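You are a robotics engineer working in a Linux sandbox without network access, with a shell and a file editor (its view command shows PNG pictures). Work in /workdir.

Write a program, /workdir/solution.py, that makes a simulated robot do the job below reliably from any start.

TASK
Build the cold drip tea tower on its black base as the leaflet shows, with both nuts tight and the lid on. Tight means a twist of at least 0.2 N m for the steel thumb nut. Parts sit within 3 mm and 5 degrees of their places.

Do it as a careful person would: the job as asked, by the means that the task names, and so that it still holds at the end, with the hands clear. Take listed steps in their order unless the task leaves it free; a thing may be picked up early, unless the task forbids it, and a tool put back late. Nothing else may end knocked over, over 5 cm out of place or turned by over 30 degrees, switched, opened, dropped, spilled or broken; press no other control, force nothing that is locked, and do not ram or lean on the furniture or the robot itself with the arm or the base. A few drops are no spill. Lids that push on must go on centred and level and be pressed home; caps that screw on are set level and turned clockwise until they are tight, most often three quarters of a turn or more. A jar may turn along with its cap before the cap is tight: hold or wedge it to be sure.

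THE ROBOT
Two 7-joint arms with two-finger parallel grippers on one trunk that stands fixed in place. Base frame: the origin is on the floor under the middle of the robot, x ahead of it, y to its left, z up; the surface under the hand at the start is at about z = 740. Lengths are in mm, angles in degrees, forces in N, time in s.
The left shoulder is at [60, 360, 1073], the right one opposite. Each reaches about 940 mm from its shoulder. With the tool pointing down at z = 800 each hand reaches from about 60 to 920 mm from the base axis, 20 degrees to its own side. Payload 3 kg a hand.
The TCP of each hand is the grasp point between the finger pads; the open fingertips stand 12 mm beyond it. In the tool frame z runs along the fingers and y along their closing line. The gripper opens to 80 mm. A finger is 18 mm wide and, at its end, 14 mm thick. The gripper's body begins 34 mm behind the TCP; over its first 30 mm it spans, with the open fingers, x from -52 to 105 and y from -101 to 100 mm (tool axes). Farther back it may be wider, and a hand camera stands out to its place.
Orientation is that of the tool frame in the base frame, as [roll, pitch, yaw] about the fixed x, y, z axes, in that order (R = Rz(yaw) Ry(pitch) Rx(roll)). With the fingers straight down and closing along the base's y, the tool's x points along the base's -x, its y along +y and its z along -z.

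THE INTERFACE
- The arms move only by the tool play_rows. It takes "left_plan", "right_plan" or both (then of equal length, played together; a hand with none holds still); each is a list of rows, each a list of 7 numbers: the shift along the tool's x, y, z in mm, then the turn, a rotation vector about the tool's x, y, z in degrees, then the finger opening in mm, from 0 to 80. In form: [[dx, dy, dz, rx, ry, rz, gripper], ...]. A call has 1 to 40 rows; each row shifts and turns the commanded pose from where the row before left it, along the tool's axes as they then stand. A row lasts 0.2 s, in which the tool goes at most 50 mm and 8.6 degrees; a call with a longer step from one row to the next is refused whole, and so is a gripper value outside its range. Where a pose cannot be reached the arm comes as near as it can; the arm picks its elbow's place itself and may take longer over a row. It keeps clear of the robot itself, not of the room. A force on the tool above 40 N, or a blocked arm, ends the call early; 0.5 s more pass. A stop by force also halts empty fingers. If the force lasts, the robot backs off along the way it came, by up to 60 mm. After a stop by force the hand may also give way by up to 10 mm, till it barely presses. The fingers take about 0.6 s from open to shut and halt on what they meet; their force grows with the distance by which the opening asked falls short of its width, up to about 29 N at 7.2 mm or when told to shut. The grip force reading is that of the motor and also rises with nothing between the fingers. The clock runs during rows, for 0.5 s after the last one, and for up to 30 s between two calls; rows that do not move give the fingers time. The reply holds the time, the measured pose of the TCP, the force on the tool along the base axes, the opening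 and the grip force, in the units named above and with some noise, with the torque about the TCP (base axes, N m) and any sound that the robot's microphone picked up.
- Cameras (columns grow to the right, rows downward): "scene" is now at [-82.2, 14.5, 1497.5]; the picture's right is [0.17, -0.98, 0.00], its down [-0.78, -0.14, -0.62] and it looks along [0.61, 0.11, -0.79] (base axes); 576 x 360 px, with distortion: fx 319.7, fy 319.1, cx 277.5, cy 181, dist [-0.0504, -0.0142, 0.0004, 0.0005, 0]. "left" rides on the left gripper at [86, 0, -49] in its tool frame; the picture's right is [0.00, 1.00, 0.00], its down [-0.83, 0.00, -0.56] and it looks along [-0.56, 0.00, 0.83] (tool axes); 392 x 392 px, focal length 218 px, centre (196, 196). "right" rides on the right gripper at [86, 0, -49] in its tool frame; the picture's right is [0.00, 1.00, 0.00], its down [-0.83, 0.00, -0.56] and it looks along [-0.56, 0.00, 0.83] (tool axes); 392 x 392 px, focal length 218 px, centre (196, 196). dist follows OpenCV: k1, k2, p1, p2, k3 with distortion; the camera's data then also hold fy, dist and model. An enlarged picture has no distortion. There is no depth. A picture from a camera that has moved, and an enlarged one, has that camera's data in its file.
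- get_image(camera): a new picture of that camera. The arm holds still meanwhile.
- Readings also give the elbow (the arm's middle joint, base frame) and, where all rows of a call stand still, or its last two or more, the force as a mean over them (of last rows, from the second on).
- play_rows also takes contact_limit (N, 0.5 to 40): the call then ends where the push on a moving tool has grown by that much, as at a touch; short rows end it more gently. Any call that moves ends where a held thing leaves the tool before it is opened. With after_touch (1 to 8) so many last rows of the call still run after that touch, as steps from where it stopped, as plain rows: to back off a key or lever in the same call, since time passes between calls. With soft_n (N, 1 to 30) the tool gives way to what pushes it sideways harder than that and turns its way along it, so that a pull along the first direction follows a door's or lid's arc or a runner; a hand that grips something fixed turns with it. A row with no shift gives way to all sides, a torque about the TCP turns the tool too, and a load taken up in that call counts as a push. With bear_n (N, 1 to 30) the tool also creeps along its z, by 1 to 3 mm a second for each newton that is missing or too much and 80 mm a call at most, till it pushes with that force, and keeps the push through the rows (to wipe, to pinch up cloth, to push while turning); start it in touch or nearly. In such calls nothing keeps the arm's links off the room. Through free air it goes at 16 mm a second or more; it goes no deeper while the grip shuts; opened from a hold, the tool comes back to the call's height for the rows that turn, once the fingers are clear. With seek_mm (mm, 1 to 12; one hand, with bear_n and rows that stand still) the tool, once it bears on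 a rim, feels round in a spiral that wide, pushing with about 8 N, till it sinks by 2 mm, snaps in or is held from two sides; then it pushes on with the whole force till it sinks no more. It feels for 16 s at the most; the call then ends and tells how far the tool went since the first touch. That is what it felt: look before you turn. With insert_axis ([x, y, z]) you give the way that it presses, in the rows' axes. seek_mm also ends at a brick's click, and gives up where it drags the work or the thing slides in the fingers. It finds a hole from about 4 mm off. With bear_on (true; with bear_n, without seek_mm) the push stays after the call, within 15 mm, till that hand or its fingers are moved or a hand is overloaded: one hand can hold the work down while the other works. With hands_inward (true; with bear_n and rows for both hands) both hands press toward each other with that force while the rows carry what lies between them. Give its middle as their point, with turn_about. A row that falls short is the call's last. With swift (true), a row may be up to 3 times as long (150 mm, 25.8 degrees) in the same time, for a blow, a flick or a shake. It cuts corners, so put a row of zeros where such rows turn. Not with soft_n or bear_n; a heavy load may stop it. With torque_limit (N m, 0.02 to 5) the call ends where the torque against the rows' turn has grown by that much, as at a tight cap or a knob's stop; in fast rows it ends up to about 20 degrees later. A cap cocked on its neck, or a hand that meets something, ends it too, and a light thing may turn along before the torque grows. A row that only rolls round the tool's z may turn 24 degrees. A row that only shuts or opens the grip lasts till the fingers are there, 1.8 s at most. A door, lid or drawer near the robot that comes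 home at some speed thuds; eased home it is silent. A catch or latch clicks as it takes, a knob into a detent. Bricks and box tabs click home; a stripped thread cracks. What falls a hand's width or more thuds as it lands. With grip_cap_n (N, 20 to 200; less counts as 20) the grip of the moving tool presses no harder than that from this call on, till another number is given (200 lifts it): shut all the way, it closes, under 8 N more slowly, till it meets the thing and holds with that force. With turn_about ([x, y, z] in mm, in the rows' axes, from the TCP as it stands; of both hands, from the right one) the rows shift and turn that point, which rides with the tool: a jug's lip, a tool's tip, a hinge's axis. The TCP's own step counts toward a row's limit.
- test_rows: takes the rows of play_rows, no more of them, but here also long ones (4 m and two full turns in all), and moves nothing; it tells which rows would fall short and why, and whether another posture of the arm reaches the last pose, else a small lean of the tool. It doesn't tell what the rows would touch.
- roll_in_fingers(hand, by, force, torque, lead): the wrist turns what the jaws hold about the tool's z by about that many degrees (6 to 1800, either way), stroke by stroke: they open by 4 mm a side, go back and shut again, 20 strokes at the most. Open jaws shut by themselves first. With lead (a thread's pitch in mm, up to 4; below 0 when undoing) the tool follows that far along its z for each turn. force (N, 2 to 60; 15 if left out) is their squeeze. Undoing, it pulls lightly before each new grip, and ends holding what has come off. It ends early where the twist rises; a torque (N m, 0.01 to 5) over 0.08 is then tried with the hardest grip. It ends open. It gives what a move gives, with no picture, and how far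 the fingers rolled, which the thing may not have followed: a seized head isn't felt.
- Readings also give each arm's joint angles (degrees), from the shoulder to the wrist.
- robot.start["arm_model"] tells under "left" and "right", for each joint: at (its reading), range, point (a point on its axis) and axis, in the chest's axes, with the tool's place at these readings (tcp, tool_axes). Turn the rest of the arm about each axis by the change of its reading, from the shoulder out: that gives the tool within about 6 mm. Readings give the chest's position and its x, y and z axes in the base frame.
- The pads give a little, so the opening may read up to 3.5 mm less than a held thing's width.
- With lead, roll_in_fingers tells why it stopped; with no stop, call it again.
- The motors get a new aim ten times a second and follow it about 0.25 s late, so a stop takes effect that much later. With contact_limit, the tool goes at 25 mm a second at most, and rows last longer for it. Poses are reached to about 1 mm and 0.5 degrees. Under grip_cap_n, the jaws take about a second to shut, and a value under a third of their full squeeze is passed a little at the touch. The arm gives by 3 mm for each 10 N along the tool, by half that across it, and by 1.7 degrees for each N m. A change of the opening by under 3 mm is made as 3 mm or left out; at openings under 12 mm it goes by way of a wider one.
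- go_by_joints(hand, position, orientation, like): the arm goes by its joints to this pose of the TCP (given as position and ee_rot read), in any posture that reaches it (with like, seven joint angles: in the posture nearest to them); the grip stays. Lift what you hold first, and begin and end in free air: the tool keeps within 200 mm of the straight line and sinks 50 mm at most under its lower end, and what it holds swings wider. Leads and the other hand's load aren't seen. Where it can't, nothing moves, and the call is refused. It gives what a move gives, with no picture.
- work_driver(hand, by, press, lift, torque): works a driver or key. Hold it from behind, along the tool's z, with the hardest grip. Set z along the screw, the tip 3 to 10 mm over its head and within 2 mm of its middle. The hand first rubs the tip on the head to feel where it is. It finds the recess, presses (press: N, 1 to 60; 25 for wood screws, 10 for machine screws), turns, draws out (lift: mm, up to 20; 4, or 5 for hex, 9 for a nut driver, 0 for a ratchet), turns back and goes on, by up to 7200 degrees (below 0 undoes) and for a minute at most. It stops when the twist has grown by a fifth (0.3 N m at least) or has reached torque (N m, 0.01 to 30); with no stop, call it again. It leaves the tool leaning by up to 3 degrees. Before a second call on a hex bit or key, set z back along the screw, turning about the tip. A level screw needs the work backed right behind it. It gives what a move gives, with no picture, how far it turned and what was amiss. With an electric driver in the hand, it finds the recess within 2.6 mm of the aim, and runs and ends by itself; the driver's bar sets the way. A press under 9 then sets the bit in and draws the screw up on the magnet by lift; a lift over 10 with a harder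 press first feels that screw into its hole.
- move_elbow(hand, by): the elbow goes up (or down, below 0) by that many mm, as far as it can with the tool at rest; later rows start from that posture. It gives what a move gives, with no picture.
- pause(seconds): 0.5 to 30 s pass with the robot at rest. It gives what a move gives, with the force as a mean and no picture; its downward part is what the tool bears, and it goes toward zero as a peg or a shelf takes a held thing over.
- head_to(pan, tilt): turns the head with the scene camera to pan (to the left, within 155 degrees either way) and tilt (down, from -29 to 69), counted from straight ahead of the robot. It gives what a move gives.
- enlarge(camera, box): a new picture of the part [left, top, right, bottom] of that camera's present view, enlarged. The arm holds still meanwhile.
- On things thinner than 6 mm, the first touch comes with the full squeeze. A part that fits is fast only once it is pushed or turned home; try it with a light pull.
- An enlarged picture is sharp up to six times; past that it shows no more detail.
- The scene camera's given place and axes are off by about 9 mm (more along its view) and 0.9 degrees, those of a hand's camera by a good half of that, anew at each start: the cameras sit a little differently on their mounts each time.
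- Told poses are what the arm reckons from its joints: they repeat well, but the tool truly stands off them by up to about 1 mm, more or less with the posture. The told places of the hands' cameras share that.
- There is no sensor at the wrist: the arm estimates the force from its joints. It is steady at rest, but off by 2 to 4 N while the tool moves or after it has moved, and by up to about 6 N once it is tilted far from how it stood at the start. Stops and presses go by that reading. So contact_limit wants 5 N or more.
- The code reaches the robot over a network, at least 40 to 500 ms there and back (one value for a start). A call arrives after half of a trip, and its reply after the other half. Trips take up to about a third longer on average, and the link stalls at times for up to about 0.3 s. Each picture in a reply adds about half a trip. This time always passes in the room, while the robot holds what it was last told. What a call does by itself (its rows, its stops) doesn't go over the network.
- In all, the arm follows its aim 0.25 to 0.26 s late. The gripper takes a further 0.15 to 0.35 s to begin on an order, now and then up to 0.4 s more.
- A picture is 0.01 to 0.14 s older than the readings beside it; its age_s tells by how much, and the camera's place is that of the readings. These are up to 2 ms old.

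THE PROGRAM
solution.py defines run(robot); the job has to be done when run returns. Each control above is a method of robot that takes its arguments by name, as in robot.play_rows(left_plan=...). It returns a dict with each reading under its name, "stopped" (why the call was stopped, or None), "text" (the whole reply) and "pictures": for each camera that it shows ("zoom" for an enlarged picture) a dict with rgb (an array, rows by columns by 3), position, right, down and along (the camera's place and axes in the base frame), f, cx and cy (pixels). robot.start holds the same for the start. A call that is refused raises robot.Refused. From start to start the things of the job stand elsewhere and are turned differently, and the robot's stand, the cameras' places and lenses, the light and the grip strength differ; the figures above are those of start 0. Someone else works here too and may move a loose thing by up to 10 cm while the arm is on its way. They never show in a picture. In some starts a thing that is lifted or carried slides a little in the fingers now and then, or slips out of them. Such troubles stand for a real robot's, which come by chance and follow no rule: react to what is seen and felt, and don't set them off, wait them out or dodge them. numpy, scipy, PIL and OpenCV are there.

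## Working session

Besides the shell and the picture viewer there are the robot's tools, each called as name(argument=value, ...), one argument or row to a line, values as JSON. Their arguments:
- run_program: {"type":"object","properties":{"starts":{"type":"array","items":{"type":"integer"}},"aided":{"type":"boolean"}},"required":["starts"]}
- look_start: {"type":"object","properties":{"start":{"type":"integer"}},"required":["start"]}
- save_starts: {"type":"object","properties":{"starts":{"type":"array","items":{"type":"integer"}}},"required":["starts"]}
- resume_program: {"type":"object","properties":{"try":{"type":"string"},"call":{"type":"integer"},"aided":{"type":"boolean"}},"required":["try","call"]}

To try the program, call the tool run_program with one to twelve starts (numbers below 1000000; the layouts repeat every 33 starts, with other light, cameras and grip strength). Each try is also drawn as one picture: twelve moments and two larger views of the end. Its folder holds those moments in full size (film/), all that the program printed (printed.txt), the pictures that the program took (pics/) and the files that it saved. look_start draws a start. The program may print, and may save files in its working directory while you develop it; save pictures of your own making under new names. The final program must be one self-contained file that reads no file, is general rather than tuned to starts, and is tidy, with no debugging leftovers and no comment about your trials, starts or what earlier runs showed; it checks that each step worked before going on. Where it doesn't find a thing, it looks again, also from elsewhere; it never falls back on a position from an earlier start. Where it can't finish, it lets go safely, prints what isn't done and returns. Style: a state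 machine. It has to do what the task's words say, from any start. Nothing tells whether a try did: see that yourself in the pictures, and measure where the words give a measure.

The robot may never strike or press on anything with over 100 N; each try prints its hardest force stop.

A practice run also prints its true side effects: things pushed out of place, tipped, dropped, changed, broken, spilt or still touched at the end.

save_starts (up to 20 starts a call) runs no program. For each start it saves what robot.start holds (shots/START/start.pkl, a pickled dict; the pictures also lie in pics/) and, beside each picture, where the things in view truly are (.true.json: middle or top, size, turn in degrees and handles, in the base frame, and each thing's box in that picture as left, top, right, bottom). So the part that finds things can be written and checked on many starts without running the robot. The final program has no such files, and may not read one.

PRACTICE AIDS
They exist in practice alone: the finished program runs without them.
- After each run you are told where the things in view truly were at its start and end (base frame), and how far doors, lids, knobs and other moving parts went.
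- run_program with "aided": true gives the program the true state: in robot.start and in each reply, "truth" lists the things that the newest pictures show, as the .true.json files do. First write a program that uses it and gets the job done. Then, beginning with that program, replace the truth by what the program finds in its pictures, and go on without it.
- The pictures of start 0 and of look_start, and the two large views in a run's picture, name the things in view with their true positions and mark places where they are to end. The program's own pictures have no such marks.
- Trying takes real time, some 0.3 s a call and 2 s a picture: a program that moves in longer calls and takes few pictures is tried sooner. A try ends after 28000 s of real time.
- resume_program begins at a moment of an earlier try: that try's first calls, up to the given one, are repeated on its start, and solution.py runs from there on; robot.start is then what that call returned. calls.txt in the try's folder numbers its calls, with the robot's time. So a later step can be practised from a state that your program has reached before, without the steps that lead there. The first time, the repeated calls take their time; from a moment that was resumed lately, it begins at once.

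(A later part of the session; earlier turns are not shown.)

```bash
cd /workdir; cat src/f_planner.py; cat dev/dry.py; cat dev/t40.py; cat dev/fallen_set.py
```

```text
# ---------------------------------------------------------------------------------------------
# Grips, and the choice among them
# ---------------------------------------------------------------------------------------------

# pose is the tool's in the part's frame; seats tells whether the part can go into the tower so.
# Slanted fingers may stay short of that pose, and take a far part with their tips.
# A rough grip is not square to the part, which may turn as the fingers shut.
Grip = namedtuple("Grip", "pose width opening cost seats short rough", defaults=(False, 0.0, False))
# lift is the way from the pose back to where the hand is free.
Pick = namedtuple("Pick", "arm grip pose lift merit")
# tool is the tool's pose for letting go of a part, and pose the part's after that.
Rest = namedtuple("Rest", "tool pose lift useful")

HOVER = 100.0
MOST_TILT = 51.0
TIP_GAP = 2.5               # between the fingertips and what a part rests on


def far_grips(pose, width, opening):
    return [Grip(pose, width, opening, 8 + short, short=short) for short in (6, 12, 17, 21)
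            if short < 11 + width / 5]


def round_grips(height, slanted_height, width, opening):
    """Grips on a standing round part; slanted ones reach farther."""
    grips = [Grip(tool_pose((0, 0, height), 0), width, opening, 0, True)]
    for tilt in (-15, 15, -22, 22, -30, 30, -38, 38, -45, 45):
        grips.append(Grip(tool_pose((0, 0, slanted_height), 0, tilt), width, opening, abs(tilt) / 6))
    grips.append(Grip(tool_pose((0, 0, slanted_height), 0, -22), width, opening, 14, short=6))
    return grips + far_grips(tool_pose((0, 0, slanted_height), 0, -47), width, opening)


def shelf_grips(hole, low):
    """Grips on a shelf.  If it sits low, the hand passes the posts only with a finger in its hole."""
    inner = np.sqrt(hole ** 2 - 9 ** 2)
    grips = [Grip(tool_pose((0, y, 14.5), 0), 29 - inner, 43 - inner, 20 * (not low), True)
             for y in (-(29 + inner) / 2, (29 + inner) / 2)]
    for x, tilt in itertools.product((0, -30, 30, -60, 60), (0, -18, 18, -33, 33)):
        cost = abs(tilt) / 6 + abs(x) / 15
        grips.append(Grip(tool_pose((x, 0, 15 + 2 * bool(tilt)), 0, tilt), 58, 80, cost, not (low or cost)))
    for tilt in (0, -12, 12, -22, 22):
        inner = np.sqrt(hole ** 2 - (9 + abs(tilt) / 14) ** 2)
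        pose = tool_pose(((82 + inner) / 2, -tilt / 12, 16.5), 90, tilt)
        grips.append(Grip(pose, 82 - inner, 80, 8 + abs(tilt) / 3))
    return grips


STANDING_GRIPS = {
    "flask": round_grips(48, 46, 56, 76),
    "dark shelf": shelf_grips(19, low=True),
    "green glass": round_grips(64, 70, 52, 76),
    "sieve": round_grips(57, 53, 14, 40),
    "pale shelf": shelf_grips(16, low=False),
    "first nut": round_grips(16, 17, 25, 48),
    "second nut": round_grips(16, 17, 25, 48),
    "blue glass": round_grips(80, 86, 58, 80),
    "lid": round_grips(28, 29, 18, 44),
}
# For fallen parts: the grip's height on the axis where the fingers lean against it by 45, 90
# and 135 degrees, the width there, and the opening.
FALLEN_GRIPS = {
    "flask": ((44, 28, 16), 56, 76),
    "green glass": ((64, 50, 28), 52, 74),
    "sieve": ((49, 49, 49), 14, 40),
    "first nut": ((15, 10, 6), 25, 48),
    "second nut": ((15, 10, 6), 25, 48),
    "blue glass": ((82, 55, 29), 58, 80),
    "lid": ((10, 10, 8), 59, 80),
}


def grips_for(name, pose):
    if not posture(pose):
        return STANDING_GRIPS[name]
    (heights, width, opening), grips = FALLEN_GRIPS[name], []
    for slant, side in itertools.product((0, -15, 15, -30, 30, -38, 38, -45, 45, -50, 50), (-1, 1)):
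        tilt = wrapped(side * (lean(pose) + slant))
        tool = tool_pose((0, 0, np.interp(abs(tilt), (45, 90, 135), heights)), 0, tilt)
        grips.append(Grip(tool, width, opening, abs(slant) / 6))
        grips += far_grips(tool, width, opening)[:3] if abs(slant) == 45 else []
    return grips


def rough_grips(name, pose):
    """Grips from any side on a part that lies; they only serve to bring it to a better spot."""
    shape, grips = SHAPES[name], []
    middle = apply(pose, shape.middle)
    for yaw, tilt in itertools.product(range(0, 360, 15), (0, -25, 25, 45)) if posture(pose) == 1 else ():
        tool = inverse(pose) @ tool_pose(middle, yaw, tilt)
        local = apply(inverse(tool), shape.corners)
        width = np.ptp(local[:, 1])
        if width < 75:
            tool = tool @ frame((0, local[:, 1].min() + width / 2, 0))
            grips += [Grip(tool, width, min(80, width + 14), abs(tilt) / 6 + short, short=short, rough=True)
                      for short in ((0, 12) if tilt == 45 else (0,))]
    return grips


def workable(tools):
    """Which of the tool poses point down enough, with a closing line that is level enough."""
    return (tools[..., 2, 2] < -np.cos(np.radians(MOST_TILT))) & (abs(tools[..., 2, 1]) < 0.45)


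def ways_to_rest(shape, grip_pose, opening):
    """For a part held so: pairs of the tool's pose at letting go and the part's, most upright first.

    They are counted from a point of the table.  The part may be let go a little tipped.
    """
    ways = []
    for rest in shape.leans:
        for share, side in itertools.product((0, 0.5, -0.5, 1, -1), (1, -1) if 0 < rest < 180 else (1,)):
            tool = shape.resting(side * rest + share * shape.steady) @ grip_pose
            short = max(0.0, 1.5 - lowest(tool, finger_shape(round(opening)).corners))
            if workable(tool) and short < 4 and lowest(tool, PALM.corners) + short > 3.5:
                ways.append((shifted(tool, short * UP), shape.resting(side * rest)))
            if not shape.steady:
                break
    return ways


def way_back(pick, load):
    """The way to rest in which a part lies as it did before it was picked."""
    pose = pick.pose @ load.pose
    back = inverse(frame((*apply(pose, load.shape.middle)[:2], lowest(pose, load.shape.corners))))
    return back @ pick.pose, back @ pose


def best_pose(arm, poses, cloud, opening, lift):
    """Of some tool poses that are come at from above, the index of the roomiest, and its merit."""
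    ways = np.linspace(0, lift, int(lift / 35) + 2)
    joints, ease = arm.chain.solve(backed(poses[:, None], ways).reshape(-1, 4, 4))
    joints, ease = joints.reshape(len(poses), -1, 7), ease.reshape(len(poses), -1).min(1)

    def merit_of(index, count):
        gap = arm.chain.gaps(joints[index, :count], cloud, opening).min() if ease[index] >= 0 else 0.0
        return 12 * np.log(min(gap, 40) / 3) + 6 * np.log(min(ease[index] + 1, 40)) if gap > 2.5 else -np.inf

    # The whole way down is checked only for those that are best at its end.
    merits, checked = [merit_of(index, 1) for index in range(len(poses))], set()
    while (best := int(np.argmax(merits))) not in checked:
        merits[best] = merit_of(best, len(ways))
        checked.add(best)
    return best, merits[best]


# The wrist's twist, the hand's height, and the direction in which the camera then sees the base.
BASE_VIEWS = ((0, 1130, 0, 0), (-70, 1070, 0.5, -0.3), (-30, 1070, -0.5, -0.3), (30, 1050, 0, -0.45),
              (90, 1070, 0.5, -0.3), (125, 1070, -0.5, -0.3))


class Planner:
    """Chooses hands, grips and places."""

    def __init__(self, scene, arms):
        self.scene, self.arms = scene, arms
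        self.failed = []            # the picks with which the next part could not be taken

    def cloud(self, arm, *left_out):
        """What that arm has to keep clear of while the other is stowed."""
        return np.vstack([cloud_of(self.scene.bodies(*left_out))]
                         + [other.stowed for other in self.arms if other is not arm])

    def cloud_at_seat(self, arm, step):
        return self.cloud(arm, step.part, *[step.support] * bool(step.rim))

    def lift(self, point):
        """How far the hand has to rise from a part that rests at the point till it is free."""
        return max(HOVER, (self.scene.tower_top() + 30 - point[2]) * self.scene.over_base(point, 125))

    def views_of_base(self, arm):
        """Tool poses that show the base from several sides and distances."""
        middle, cloud, found = self.scene.places["base"][:3, 3] + 105 * UP, self.cloud(arm), []
        outwards = bearing(middle - arm.chain.shoulder)
        for twist, height, aside, down in BASE_VIEWS:
            for share, tilt in itertools.product((1.0, 0.75, 0.5), (0, 10, 20)):
                pose = tool_pose((0, 0, height), outwards + share * twist * arm.chain.sense, tilt)
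                camera = pose @ CAMERA_MOUNT
                ray, way = camera[:3, :3] @ [aside * arm.chain.sense, down, 1], middle - camera[:3, 3]
                pose = shifted(pose, way - ray * way[2] / ray[2])
                joints, ease = arm.chain.solve(pose[None])
                if ease[0] > 8 and arm.chain.gaps(joints, cloud, 80)[0] > ROOM:
                    found.append(pose)
                    break
        return found

    def seating(self, arm, step, grip_pose, opening):
        """The best tool pose that seats the part held so, and its merit."""
        seat = self.scene.seat(step)
        poses = seat @ SHAPES[step.part].spins @ grip_pose
        lift = self.scene.tower_top() + 30 - seat[2, 3]
        index, merit = best_pose(arm, poses, self.cloud_at_seat(arm, step), opening, lift)
        return poses[index], merit

    def seaters(self, step):
        """The pairs of arm and grip that can seat the part, each with its merit."""
        merits = [(arm, grip, self.seating(arm, step, grip.pose, grip.width + 6)[1])
                  for arm in self.arms for grip in STANDING_GRIPS[step.part] if grip.seats]
        return [entry for entry in merits if np.isfinite(entry[2])]

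    def picks(self, step, pose, choices):
        """The ways to take the part at that pose, best first; a choice is an arm, a grip and a merit."""
        shape, found = SHAPES[step.part], []
        level = lowest(pose, shape.corners)
        lift = self.lift(np.r_[pose[:2, 3], level])
        if step.rim and self.scene.in_seat(step, pose):
            level = self.scene.seat(step, step.rim)[2, 3] - TIP_GAP / 2
            clouds = {arm: self.cloud_at_seat(arm, step) for arm in self.arms}
        else:
            clouds = {arm: self.cloud(arm, step.part) for arm in self.arms}
        for arm, grip, bonus in choices:
            tools = pose @ shape.spins @ grip.pose
            tools = shifted(tools, -grip.short * unit(tools[:, :3, 2] * [1, 1, 0]))
            deep = np.maximum(0, level + TIP_GAP - lowest(tools, finger_shape(round(grip.opening)).corners))
            tools = backed(tools, deep / way_out(tools)[:, 2].clip(0.1))[workable(tools) & (deep < 10)]
            for failed in (pick.pose for pick in self.failed if pick.arm is arm):
                tools, bonus = tools[abs((tools - failed) * [40, 40, 40, 1]).max((1, 2)) > 15], bonus - 15
            if len(tools):
                index, merit = best_pose(arm, tools, clouds[arm], grip.opening, lift)
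                merit += bonus - grip.cost - 20 * abs(tools[index, 2, 1])
                found += [Pick(arm, grip, tools[index], lift, merit)] if np.isfinite(merit) else []
        return sorted(found, key=lambda pick: -pick.merit)

    def useful_picks(self, step, pose, seaters):
        """The picks that get a standing part into the tower, or a fallen one more upright."""
        if not posture(pose):
            return self.picks(step, pose, seaters)
        choices = []
        for grip in grips_for(step.part, pose):
            ways = ways_to_rest(SHAPES[step.part], grip.pose, grip.opening)
            if ways and posture(ways[0][1]) < posture(pose):
                choices += [(arm, grip, 0.0) for arm in self.arms]
        return self.picks(step, pose, choices)

    def spots(self, name):
        """Poses on the table with room around them for the part, the best first."""
        shape, cloud = SHAPES[name], cloud_of(self.scene.bodies(name))
        level, found = np.column_stack([cloud[:, :2], np.full(len(cloud), TABLE + 5)]), []
        yaws = np.arange(0, 180, 30) if shape.symmetry == 180 else [0]
        for x, y, yaw in grid(np.arange(280, 820, 35), np.arange(-420, 420, 35), yaws):
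            pose = frame((x, y, TABLE), yaw)
            room = length(level - pose[:3, 3]).min() - shape.radius
            if shape.symmetry == 180 and -55 < room < 70:
                room = shape.distance(apply(inverse(pose), level)).min()
            if room > 22 and self.scene.on_table((x, y), 90):
                found.append((apart(pose, self.scene.places["base"])[0] / 10 - min(room, 70), pose))
        return [pose for _, pose in sorted(found, key=lambda entry: entry[0])]

    def relay(self, step, pick, load, seaters):
        """Where to set a held part down, as upright as can be, so that it can go on from there."""
        arm, opening, spots = pick.arm, pick.grip.opening, self.spots(step.part)[:90]
        cloud, best, most = self.cloud(arm, step.part), None, -np.inf
        ways = ways_to_rest(load.shape, inverse(load.pose), opening)
        for tool, resting in [way_back(pick, load)] if pick.grip.rough else ways:
            good = tried = 0
            for spot in spots:
                placings, lift = spot @ load.shape.spins, self.lift(spot[:3, 3])
                index, merit = best_pose(arm, placings @ tool, cloud, opening, lift)
                if np.isfinite(merit):
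                    onward = self.useful_picks(step, placings[index] @ resting, seaters)
                    good, tried = good + bool(onward), tried + 1
                    merit += onward[0].merit - good if onward else -1000
                    rest = Rest(placings[index] @ tool, placings[index] @ resting, lift, bool(onward))
                    best, most = (rest, merit) if merit > most else (best, most)
                if good == 8 or tried == 24:
                    break
            if good:
                break
        return best

    def detours(self, step, pose, useful):
        """Picks for setting a part down elsewhere, each with the worst posture that is worth it."""
        for pick in useful[:6]:
            yield pick, posture(pose) - 1
        for grips in (grips_for, rough_grips):
            choices = itertools.product(self.arms, grips(step.part, pose), [0.0])
            for pick in self.picks(step, pose, choices)[:6]:
                yield pick, posture(pose)

    def choose(self, step):
        """How to take the part, and whether it can go straight into the tower."""
        shape, pose, seaters = *self.scene.body(step.part), self.seaters(step)
        if not seaters:
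            raise Trouble("neither hand has room to put the part into the tower")
        useful = self.useful_picks(step, pose, seaters)
        if useful and not posture(pose):
            return useful[0], True
        for pick, worst in self.detours(step, pose, useful):
            load = Body(shape, inverse(pick.pose) @ shape.aligned(pose, pick.pose))
            rest = self.relay(step, pick, load, seaters)
            if rest and rest.useful and posture(rest.pose) <= worst:
                return pick, False
        self.failed.clear()
        raise Trouble("neither hand can get at the part")
"""dry.py all | fallen N [part] : kinematic dry run, vision replaced by the truth"""
exec(open('/workdir/dev/lib.py').read())
import io,contextlib
class Refused(Exception): pass
class Fake:
    Refused=Refused
    def __init__(s,start):
        s.start=start; s.r={k:v for k,v in start.items() if k not in('pictures',)}; s.calls=0; s.notes=[]; s.swings=0
        s.pose={a:frame(start[a+'_position'],*start[a+'_ee_rot'][::-1]) for a in('left','right')}
    def reply(s,side,joints,stopped=None):
        p=s.pose[side]; s.calls+=1
        s.r[side+'_position']=p[:3,3].copy(); s.r[side+'_ee_rot']=Rotation.from_matrix(p[:3,:3]).as_euler('xyz',degrees=True)
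        s.r[side+'_joint angles']=joints; s.r['stopped']=stopped
        return dict(s.r)
    def arm(s,side): return s.b.arms[side=='right']
    def play_rows(s,left_plan=None,right_plan=None,**k):
        side='left' if left_plan else 'right'; rows=left_plan or right_plan; arm=s.arm(side); ps=[]
        for r in rows:
            if length(np.array(r[:3]))>50 or length(np.array(r[3:6]))>8.6: raise Refused(str(r))
            s.pose[side]=s.pose[side]@motion(np.array(r[:6])); ps.append(s.pose[side])
        j,e=arm.chain.solve(np.array(ps))
        if e.min()<-3: s.notes.append(f'{s.state}:{s.b.steps[0].part} ease {e.min():.0f}')
        w=rows[-1][6]; pk=s.b.pick
        if pk and pk.arm is arm and (arm.load or s.state=='grasp') : w=max(w,pk.grip.width-1.5)
        s.r[side+'_gripper_width']=w
        if s.b.steps and 'base' in s.b.scene.places:
            st=s.b.step; g=arm.chain.gaps(j[::3],s.b.planner.cloud_at_seat(arm,st) if st.rim and st.support in s.b.scene.places else s.b.planner.cloud(arm,st.part),w).min()
            if g<1.5: s.notes.append(f'{s.state}:{st.part} gap {g:.1f}')
        return s.reply(side,j[-1])
    def go_by_joints(s,hand,position,orientation,like):
        s.pose[hand]=frame(position,*orientation[::-1]); s.swings+=1; return s.reply(hand,np.array(like))
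    def roll_in_fingers(s,hand,**k):
        s.r[hand+'_gripper_width']=37; return s.reply(hand,s.r[hand+'_joint angles'],'torque asked for')
Arm.look=lambda *a,**k:None
for n in('locate','confirm','adjust','find_in_tower'): setattr(Scene,n,lambda *a,**k:True)
Scene.find_in_tower=lambda s,st,v:st.part in s.places
Scene.review=lambda *a:[]; Scene.inspect=lambda *a:True; Builder.sight_part=lambda *a:True; Builder.load_in=lambda b,v:b.arm.held
Builder.measure_load=lambda b,v:b.arm.held
def _cal(b):
    for arm in b.arms:
        vs=b.planner.views_of_base(arm)
        if len(vs)<5: b.robot.notes.append(f'{arm.side} {len(vs)} views')
        for p in vs: b.travel(arm,p)
    return State.SURVEY
def _survey(b):
    if len(b.scene.places)>1: return State.FINISH
    for x,y,z,yaw,tilt in VIEWPOINTS:
        for arm in b.arms[::-1]: b.travel(arm,tool_pose((x,y*arm.outwards,z),-yaw*arm.outwards,tilt))
        b.scene.places=dict(b.T)
    return State.CHOOSE
def _base(b): b.scene.places['base']=b.T['base']; return State.CALIBRATE
Builder.calibrate=_cal; Builder.survey=_survey; Builder.find_base=_base
for st in State:
    if st is not State.DONE:
        def w(name):
            f=getattr(Builder,name)
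            def g(b):
                b.robot.state=name; r=f(b)
                if name=='approach': b.robot.picks.append(f"{b.step.part.replace(' glass','').replace(' shelf','')[:6]}:{b.arm.side[0]}{'' if b.direct else '*'}{b.pick.grip.width:.0f}/{180-lean(b.pick.pose):.0f}/L{lean(b.scene.places[b.step.part]):.0f}")
                return r
            setattr(Builder,name,g)
        w(st.value)
RouteGap=[]
_route=Arm.route
def make(i):
    s,T=shot(i); r=Fake(s); b=r.b=Builder(r); b.T=T; r.picks=[]
    b.scene.table=cv2.convexHull(np.float32([[200,-400],[1100,-400],[1100,440],[200,440]]))
    return r,b,T
def go(r,b,tag):
    t=time.time(); o=io.StringIO()
    with contextlib.redirect_stdout(o): b.run()
    print(tag,f'{time.time()-t:.0f}s c{r.calls} sw{r.swings}',' '.join(p for p in r.picks if '*' in p or 'pale' in p or sys.argv[1]!='all'),sorted(set(r.notes)) or '',o.getvalue().replace('The tower is built.','').replace('\n',' | ')[:260],flush=True)
if sys.argv[1]=='all':
    for i in (range(33) if len(sys.argv)<3 else eval(sys.argv[2])):
        r,b,T=make(i); go(r,b,i)
elif sys.argv[1]=='fallen':
    for seed in eval(sys.argv[2]):
        rng=np.random.default_rng(seed); i=seed%33; r,b,T=make(i)
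        k=rng.choice([0,2,3,5,7,8]) if len(sys.argv)<4 else [s.part for s in STEPS].index(sys.argv[3]); st=STEPS[k]; sh=SHAPES[st.part]
        b.scene.places=dict(T)
        for s in STEPS[:k]: b.scene.places[s.part]=b.scene.seat(s); b.scene.built.append(s.part)
        b.steps=[st]
        while True:
            ang=rng.choice(sh.leans[1:]); p=frame(T[st.part][:3,3]+[*rng.normal(size=2)*30,0],rng.uniform(0,360))@sh.resting(ang)
            if min(o.shape.distance(apply(inverse(o.pose),apply(p,sh.corners))).min() for o in b.scene.bodies(st.part))>3: break
        b.scene.places[st.part]=p
        def park(b=b):
            for a in b.arms: b.robot.go_by_joints(a.side,a.home[:3,3],[180,0,180],a.chain.solve(a.home[None])[0][0]); a.read(dict(b.robot.r)); a.aim=a.pose
            return State.CHOOSE
        b.park=park
        go(r,b,f'{seed} r{min(length((p[:3,3]-a.chain.shoulder)[:2]) for a in b.arms):.0f}')
exec(open('/workdir/dev/fallen_set.py').read())
for i,(tag,name,V,P,built,xy) in enumerate(dumps()):
    if i%2!=int(sys.argv[1]): continue
    sc=Scene(); sc.places,sc.built=P,built; sc.find_table(V); t=time.time()
    ok=sc.find(name,V,fallen=True)
    if ok:
        b=sc.body(name); mid=apply(b.pose,b.shape.middle)[:2]; print(tag,name,len(V),'found',mid.round(),'true',xy,f'L{lean(b.pose):.0f}',f'{time.time()-t:.0f}s',flush=True)
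    else: print(tag,name,len(V),'NOT FOUND',xy,flush=True)
"cases: (tag, name, views, places, built, true middle xy or None)"
exec(open('/workdir/dev/replay.py').read())
def dumps():
    for run,f,name,xy in (('014_start33','d055','sieve',(274,133)),('014_start33','d061','sieve',(274,133)),('014_start34','d135','second nut',(821,-119)),('014_start34','d141','second nut',(821,-119)),
        ('016_start37','d136','first nut',(502,33)),('016_start40','d111','second nut',(577,242)),('016_start40','d118','second nut',(577,242)),
        ('020_start51','d045','sieve',None),('020_start51','d058','sieve',None),('020_start51','d064','sieve',(598,-103)),('020_start51','d069','sieve',(598,-103)),('020_start51','d075','sieve',(598,-103)),
        ('021_start70','d059','sieve',None),('021_start70','d071','sieve',None)):
        d=load(f'/workdir/runs/{run}/{f}_survey.pkl'); P=dict(d['places'])
        if xy is None: xy=apply(P[name],SHAPES[name].middle)[:2] if name in P else (598,-103)
        P.pop(name,None); yield f'{run[4:]}/{f}',name,d['views'],P,d['built'],np.array(xy,float)
    for run,k,name,lo,hi,xy in (('022_start77',3,'sieve',260,295,(358,44)),('022_start77',3,'sieve',260,365,(358,44)),('022_start77',3,'sieve',372,475,(358,44)),('022_start77',3,'sieve',550,585,None),
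        ('022_start77',3,'sieve',602,705,None),('022_start77',3,'sieve',815,840,None),('022_start77',6,'second nut',1002,1035,None),('022_start77',6,'second nut',1094,1130,None),('022_start79',3,'sieve',394,495,(441,225))):
        n=int(run[-2:]); P=pictures(run); cams={k:Camera() for k in('left','right')}
        for s,m in pickle.load(open(f'/tmp/cams{n}.pkl','rb')).items(): cams[s].mount=m
        V=[view_of(d,cams[g[0]],60) for g in surveys(P,cams) if lo<=g[2][0]['n']<=hi for d in g[2]]
        sc=Scene(); sc.places=dict(shot(n)[1])
        if k==6: sc.places['first nut'],sc.places['second nut']=sc.places['second nut'],sc.places['first nut']
        for st in STEPS[:k]: sc.places[st.part]=sc.seat(st); sc.built.append(st.part)
        del sc.places[name]; yield f'{run[4:]}/{lo}-{hi}',name,V,sc.places,sc.built,xy and np.array(xy,float)
```

```bash
cd /workdir; cat src/b_shapes.py | sed -n 150,355p; cat build.py; ls runs | sed 's/_start.*//' | uniq -c; ls runs/026_start95 | head -100
```

```text
                + [np.vstack([circle(x, radius, z, 12.0)[0] for z in (low, high)])
                   for x, radius, low, high in self.cylinders])

    def corners(self):
        return np.vstack(self.hulls)

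    def middle(self):
        return UP * self.corners[:, 2].max() / 2

    def radius(self):
        return length(self.corners - self.middle).max()

    def spins(self):
        """Turns about its own axis that leave it alike."""
        return np.array([frame(yaw=yaw) for yaw in range(0, 360, self.symmetry or 6)])

    def cloud(self):
        """Small spheres (x, y, z, radius) that stand for the shape as an obstacle."""
        spheres = []
        for low, high in self.boxes:
            axes = [np.linspace(a, b, int((b - a) / 22) + 2) for a, b in zip(low, high)]
            spheres.append(grid(axes[0], axes[1], [high[2]], [0]))
        for x, radius, low, high in self.cylinders:
            if radius < 10:
                spheres.append(grid([x], [0], np.arange(high - radius / 2, low - radius, -radius), [radius]))
            else:
                for z in np.arange(high, low, -20):
                    rim = circle(x, radius, z, 10.0)[0]
                    spheres.append(np.column_stack([rim, np.zeros(len(rim))]))
        return np.vstack(spheres)


POST_X = 64.0
PLATE_TOP, RING_TOP, LOWER_SHOULDER, UPPER_SHOULDER, POST_TOP = 24.0, 31.5, 104.0, 196.0, 224.0
SHELF_THICKNESS = 14.0
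SPIGOT, GREEN_FLOOR, GREEN_HEIGHT, BLUE_HEIGHT = 22.0, 27.0, 76.3, 92.4
LID_PLUG = 8.0


def base_shape(plate_edges):
    shape = Shape(180, 2.5).box((-90, -60, 0), (90, 60, PLATE_TOP), plate_edges)
    shape.rim(34, RING_TOP).rim(29, RING_TOP)
    for x in (-POST_X, POST_X):
        shape.turned([(9, PLATE_TOP), (9, LOWER_SHOULDER), (7, LOWER_SHOULDER), (7, UPPER_SHOULDER),
                      (4, UPPER_SHOULDER), (4, POST_TOP - 1.5), (3, POST_TOP)], x)
    around = oblong(112, 82, 12, rim=10)
    return (shape.patch("black", oblong(84, 54, PLATE_TOP, hole=38), 0.6)
            .patch("brass", disc(33, RING_TOP, 30), 0.4).patch("black", around, -0.5))


def shelf_shape(colour, middle_hole, post_hole):
    top = SHELF_THICKNESS
    shape = Shape(180, 2.5, colour).box((-82, -29, 0), (82, 29, top), edges=True).rim(middle_hole, top)
    shape.rim(post_hole, top, -POST_X).rim(post_hole, top, POST_X)
    return (shape.patch(colour, oblong(79, 26, top, hole=middle_hole + 3), 1.0)
            .patch(colour, disc(middle_hole - 6, top), -0.25)
            .patch(colour, oblong(98, 45, top, rim=8), -0.7))


def glass_shape(colour, radius, spigot_radius, shoulder, height):
    on_spigot = np.degrees(np.arctan2(SPIGOT, radius - spigot_radius))
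    shape = Shape(colour=colour, leans=(0, on_spigot, 90, 180), steady=6)
    shape.turned([(spigot_radius, 0), (spigot_radius, shoulder), (radius, shoulder), (radius, height)],
                 rounded=0.8)
    return (shape.rim(radius - 3, height).patch(colour, disc(radius - 2, shoulder + 6), 0.5)
            .patch(colour, disc(radius - 2, height - 6), 0.5).patch("table", disc(8, SPIGOT / 2), -0.5)
            .patch(colour, disc(radius + 26, 50, radius + 16), -0.4))


def flask_shape():
    shape = Shape(colour="amber", leans=(0, 90, 180), steady=12)
    shape.turned([(27.9, 0), (27.9, 46), (18, 60.4), (18, 66)], rounded=1.0).rim(15, 66)
    return (shape.patch("amber", disc(26, 2), 0.4).patch("amber", disc(26, 44), 0.4)
            .patch("amber", disc(17, 66), 0.2).patch("amber", disc(54, 30, 44), -0.5))


def sieve_shape():
    shape = Shape(spacing=1.5, colour="edge", leans=(0, 106), steady=20)
    shape.turned([(20.6, 0), (21.8, 1.5), (21.8, 5.2), (3, 5.2), (3, 39.8), (7, 39.8), (7, 55.6), (5, 57.6)])
    return (shape.patch("steel", disc(21, 5.2), 0.8).patch("steel", disc(5, 58), 0.2)
            .patch("table", disc(36, 5.2, 27), 0.5))


def nut_shape():
    shape = Shape(30, 1.0, "edge", leans=(0, 47, 90, 180), steady=16)
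    shape.turned([(8, 0), (8, 5)]).prism(13, 12, 5, 16).rim(4.3, 0).rim(4.3, 16)
    return (shape.patch("steel", disc(12, 16, 6), 0.7).patch("hole", disc(3, 16), 0.4)
            .patch("table", disc(28, 10, 20), 0.4))


def lid_shape():
    shape = Shape(spacing=1.5, colour="walnut", leans=(0, 137), steady=56)
    shape.turned([(25, 0), (25, LID_PLUG), (29.4, LID_PLUG), (29.4, 12)])
    shape.turned([(9, 14.4), (9, 29.5), (7, 32.5)]).cylinder(15, 12, 13.5)
    return (shape.patch("walnut", disc(27, 12), 1.0).patch("walnut", disc(46, 12, 36), -1.0)
            .patch("table", disc(46, 12, 36), 0.3))


def leaflet_shape():
    """A board that leans back from its front edge, and the stand behind it."""
    def front(z):
        return -96 + z * 150 / 265

    def across(z, xs):
        return grid(xs, front(z) + span(6, 3.0), [z])

    shape = Shape(360, 12.0).polygon([(-210, -96, 0), (210, -96, 0), (210, 54, 265), (-210, 54, 265)])
    shape.box((-214, -100, -1), (214, 96, -0.5))
    for z in np.arange(1, 13) * 265 / 12:
        shape.box((-210, front(z), z - 22), (210, front(z) + (60 if z < 200 else 3), z))
    for z in (20, 95, 170, 245):
        shape.patch("paper", across(z, span(204, 3.0)), 0.25).patch("table", across(z, span(204, 3.0)), -0.25)
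        shape.patch("paper", across(z, np.r_[-240:-222:3, 222:240:3]), -0.1)
    return (shape.patch("table", across(0, span(204, 3.0)) - [0, 20, 0], 0.3)
            .patch("paper", across(295, span(204, 3.0)), -0.3))


ROUGH_BASE = base_shape(plate_edges=True)
SHAPES = {
    "base": base_shape(plate_edges=False),
    "leaflet": leaflet_shape(),
    "flask": flask_shape(),
    "dark shelf": shelf_shape("walnut", 19, 8),
    "green glass": glass_shape("green", 25.95, 17.9, 22.9, GREEN_HEIGHT),
    "sieve": sieve_shape(),
    "pale shelf": shelf_shape("pale", 16, 4.75),
    "first nut": nut_shape(),
    "second nut": nut_shape(),
    "blue glass": glass_shape("blue", 28.9, 15, 23.5, BLUE_HEIGHT),
    "lid": lid_shape(),
}

HOUSING = Shape().box((-20, -103, -112), (20, 103, -34))
PALM = (Shape().box((-20, -103, -112), (20, 103, -34)).cylinder(32, -112, -90).cylinder(45, -170, -112)
        .box((-52, -17, -110), (-28, 17, -46))      # the box opposite the camera
        .box((73, -14, -88), (110, 14, -50))        # the camera
        .box((25, -6, -100), (80, 6, -74))          # its bracket
        .box((-28, -92, -160), (28, 92, -112)))     # the handle on the wrist, on either side


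@functools.lru_cache(maxsize=None)
def finger_shape(opening):
    shape = Shape()
    for side in (-1, 1):
        for half_x, inner, outer, back, front in ((9, 0, 14.5, -6, 12), (10, 6, 21, -15, -6),
                                                  (10.5, 11, 27, -34, -15)):
            shape.box((-half_x, side * (opening / 2 + inner), back),
                      (half_x, side * (opening / 2 + outer), front))
    return shape


Body = namedtuple("Body", "shape pose")


def outline_of(body, eye, others):
    """Points and tangents of the body's edges that the others do not hide from the eye."""
    points, tangents = body.shape.outline(apply(inverse(body.pose), eye))
    points, tangents = apply(body.pose, points), tangents @ body.pose[:3, :3].T
    for other in others:
        back = inverse(other.pose)
        seen = ~other.shape.hides(apply(back, eye), apply(back, points), 0.0)
        points, tangents = points[seen], tangents[seen]
    return points, tangents


class Tower(Shape):
    """The base and the parts in it, to be measured as one."""

    def __init__(self, bodies):
        super().__init__(180)
        self.bodies = [Body(shape, inverse(bodies[0].pose) @ pose) for shape, pose in bodies]
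        self.patches = SHAPES["base"].patches

    def outline(self, eye):
        curves = [outline_of(body, eye, [other for other in self.bodies if other is not body])
                  for body in self.bodies]
        return tuple(np.vstack(part) for part in zip(*curves))


def corners_of(*bodies):
    return np.vstack([apply(body.pose, body.shape.corners) for body in bodies])


def overlap(body, others):
    """How deep the body's edges reach into the others."""
    points = apply(body.pose, np.vstack([points for points, _ in body.shape.edges]))
    gaps = [other.shape.distance(apply(inverse(other.pose), points)).min() for other in others]
    return -min(gaps, default=0)


def lowest(poses, corners):
    """For each pose, the height of the lowest of the corners that ride on it."""
    return (poses[..., 2, :3] @ corners.T).min(-1) + poses[..., 2, 3]


def cloud_of(bodies):
    clouds = [np.column_stack([apply(body.pose, body.shape.cloud[:, :3]), body.shape.cloud[:, 3]])
              for body in bodies]
    return np.vstack(clouds + [np.zeros((0, 4))])


"""python3 build.py [final] [quiet] [stop=state:part] [resume=runs/NNN_startS/sXXXX_state.pkl] [exp=file]"""
import sys,glob,pickle,re
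opt=dict((a.split('=',1)+[1])[:2] for a in sys.argv[1:])
src='\n\n'.join(open(f).read().strip('\n')+'\n' for f in sorted(glob.glob('/workdir/src/*.py')))
if 'final' not in opt:
    res=None
    if 'resume' in opt:
        d=pickle.load(open(opt['resume'],'rb')); n=int(re.search(r'start(\d+)',opt['resume']).group(1))
        s=pickle.load(open(f'/workdir/shots/{n%33}/start.pkl','rb')); s.pop('pictures'); d['start']=s; res=pickle.dumps(d)
    src+=f"\nVERBOSE={'quiet' not in opt}\nSTOP_AT={tuple(opt['stop'].replace('+',' ').split(':')) if 'stop' in opt else None}\nRESUME={res!r}\n"
    src+=f"DROP={opt['drop'].split(',') if 'drop' in opt else []}\nDROP_TILT={opt.get('tilt',20)}\n"
    src+=open('/workdir/dev/hooks.py').read()
    if 'exp' in opt: src+=open(opt['exp']).read()
open('/workdir/solution.py','w').write(src); compile(src,'solution.py','exec'); print(len(src.split('\n')),'lines')
      1 003
      1 004
      1 005
      1 006
      1 007
      1 008
      1 009
      3 010
     12 011
      1 012
      1 013
      2 014
      1 015
      6 016
      6 017
      1 018
      1 019
     12 020
     12 021
     12 022
      1 023
      3 024
     12 025
      7 026
calls.txt
d012_survey.pkl
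d013_survey.pkl
d015_survey.pkl
d017_survey.pkl
d018_measure.pkl
d019_measure.pkl
d020_measure.pkl
d027_survey.pkl
d034_survey.pkl
d041_survey.pkl
d048_survey.pkl
d055_survey.pkl
d062_survey.pkl
d069_survey.pkl
d083_survey.pkl
d090_survey.pkl
d097_survey.pkl
d111_survey.pkl
d118_survey.pkl
d125_survey.pkl
d139_survey.pkl
d146_survey.pkl
d153_survey.pkl
d167_survey.pkl
d174_survey.pkl
d181_survey.pkl
d195_survey.pkl
d202_survey.pkl
d209_survey.pkl
d213_measure.pkl
d214_measure.pkl
d215_measure.pkl
d216_held.pkl
d217_held.pkl
d218_measure.pkl
d219_measure.pkl
d220_measure.pkl
d221_measure.pkl
d222_held.pkl
d223_measure.pkl
d224_held.pkl
d226_measure.pkl
d227_measure.pkl
d228_measure.pkl
d229_measure.pkl
d230_measure.pkl
d231_held.pkl
d232_measure.pkl
d233_held.pkl
d234_measure.pkl
d235_measure.pkl
d236_measure.pkl
d237_measure.pkl
d238_measure.pkl
d241_survey.pkl
d244_survey.pkl
d247_survey.pkl
d250_survey.pkl
d253_survey.pkl
d256_survey.pkl
d259_survey.pkl
d262_survey.pkl
d265_survey.pkl
film.png
log.txt
o001_sight.jpg
o002_sight.jpg
o003_sight.jpg
o004_sight.jpg
o005_find_blue_glass.jpg
o006_find_green_glass.jpg
o007_find_flask.jpg
o008_find_pale_shelf.jpg
o009_find_dark_shelf.jpg
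o010_find_lid.jpg
o011_find_first_nut.jpg
o014_find_second_nut.jpg
o016_find_sieve.jpg
o018_confirm_flask.jpg
o019_confirm_flask.jpg
o020_confirm_flask.jpg
o021_confirm_base.jpg
o022_find_flask.jpg
o023_find_in_tower_flask.jpg
o024_<genexpr>_flask.jpg
o025_<genexpr>_flask.jpg
o026_<genexpr>_flask.jpg
o028_confirm_base.jpg
o029_find_flask.jpg
o030_find_in_tower_flask.jpg
o031_<genexpr>_flask.jpg
o032_<genexpr>_flask.jpg
o033_<genexpr>_flask.jpg
o035_confirm_base.jpg
o036_find_flask.jpg
o037_find_in_tower_flask.jpg
o038_<genexpr>_flask.jpg
o039_<genexpr>_flask.jpg
o040_<genexpr>_flask.jpg
```

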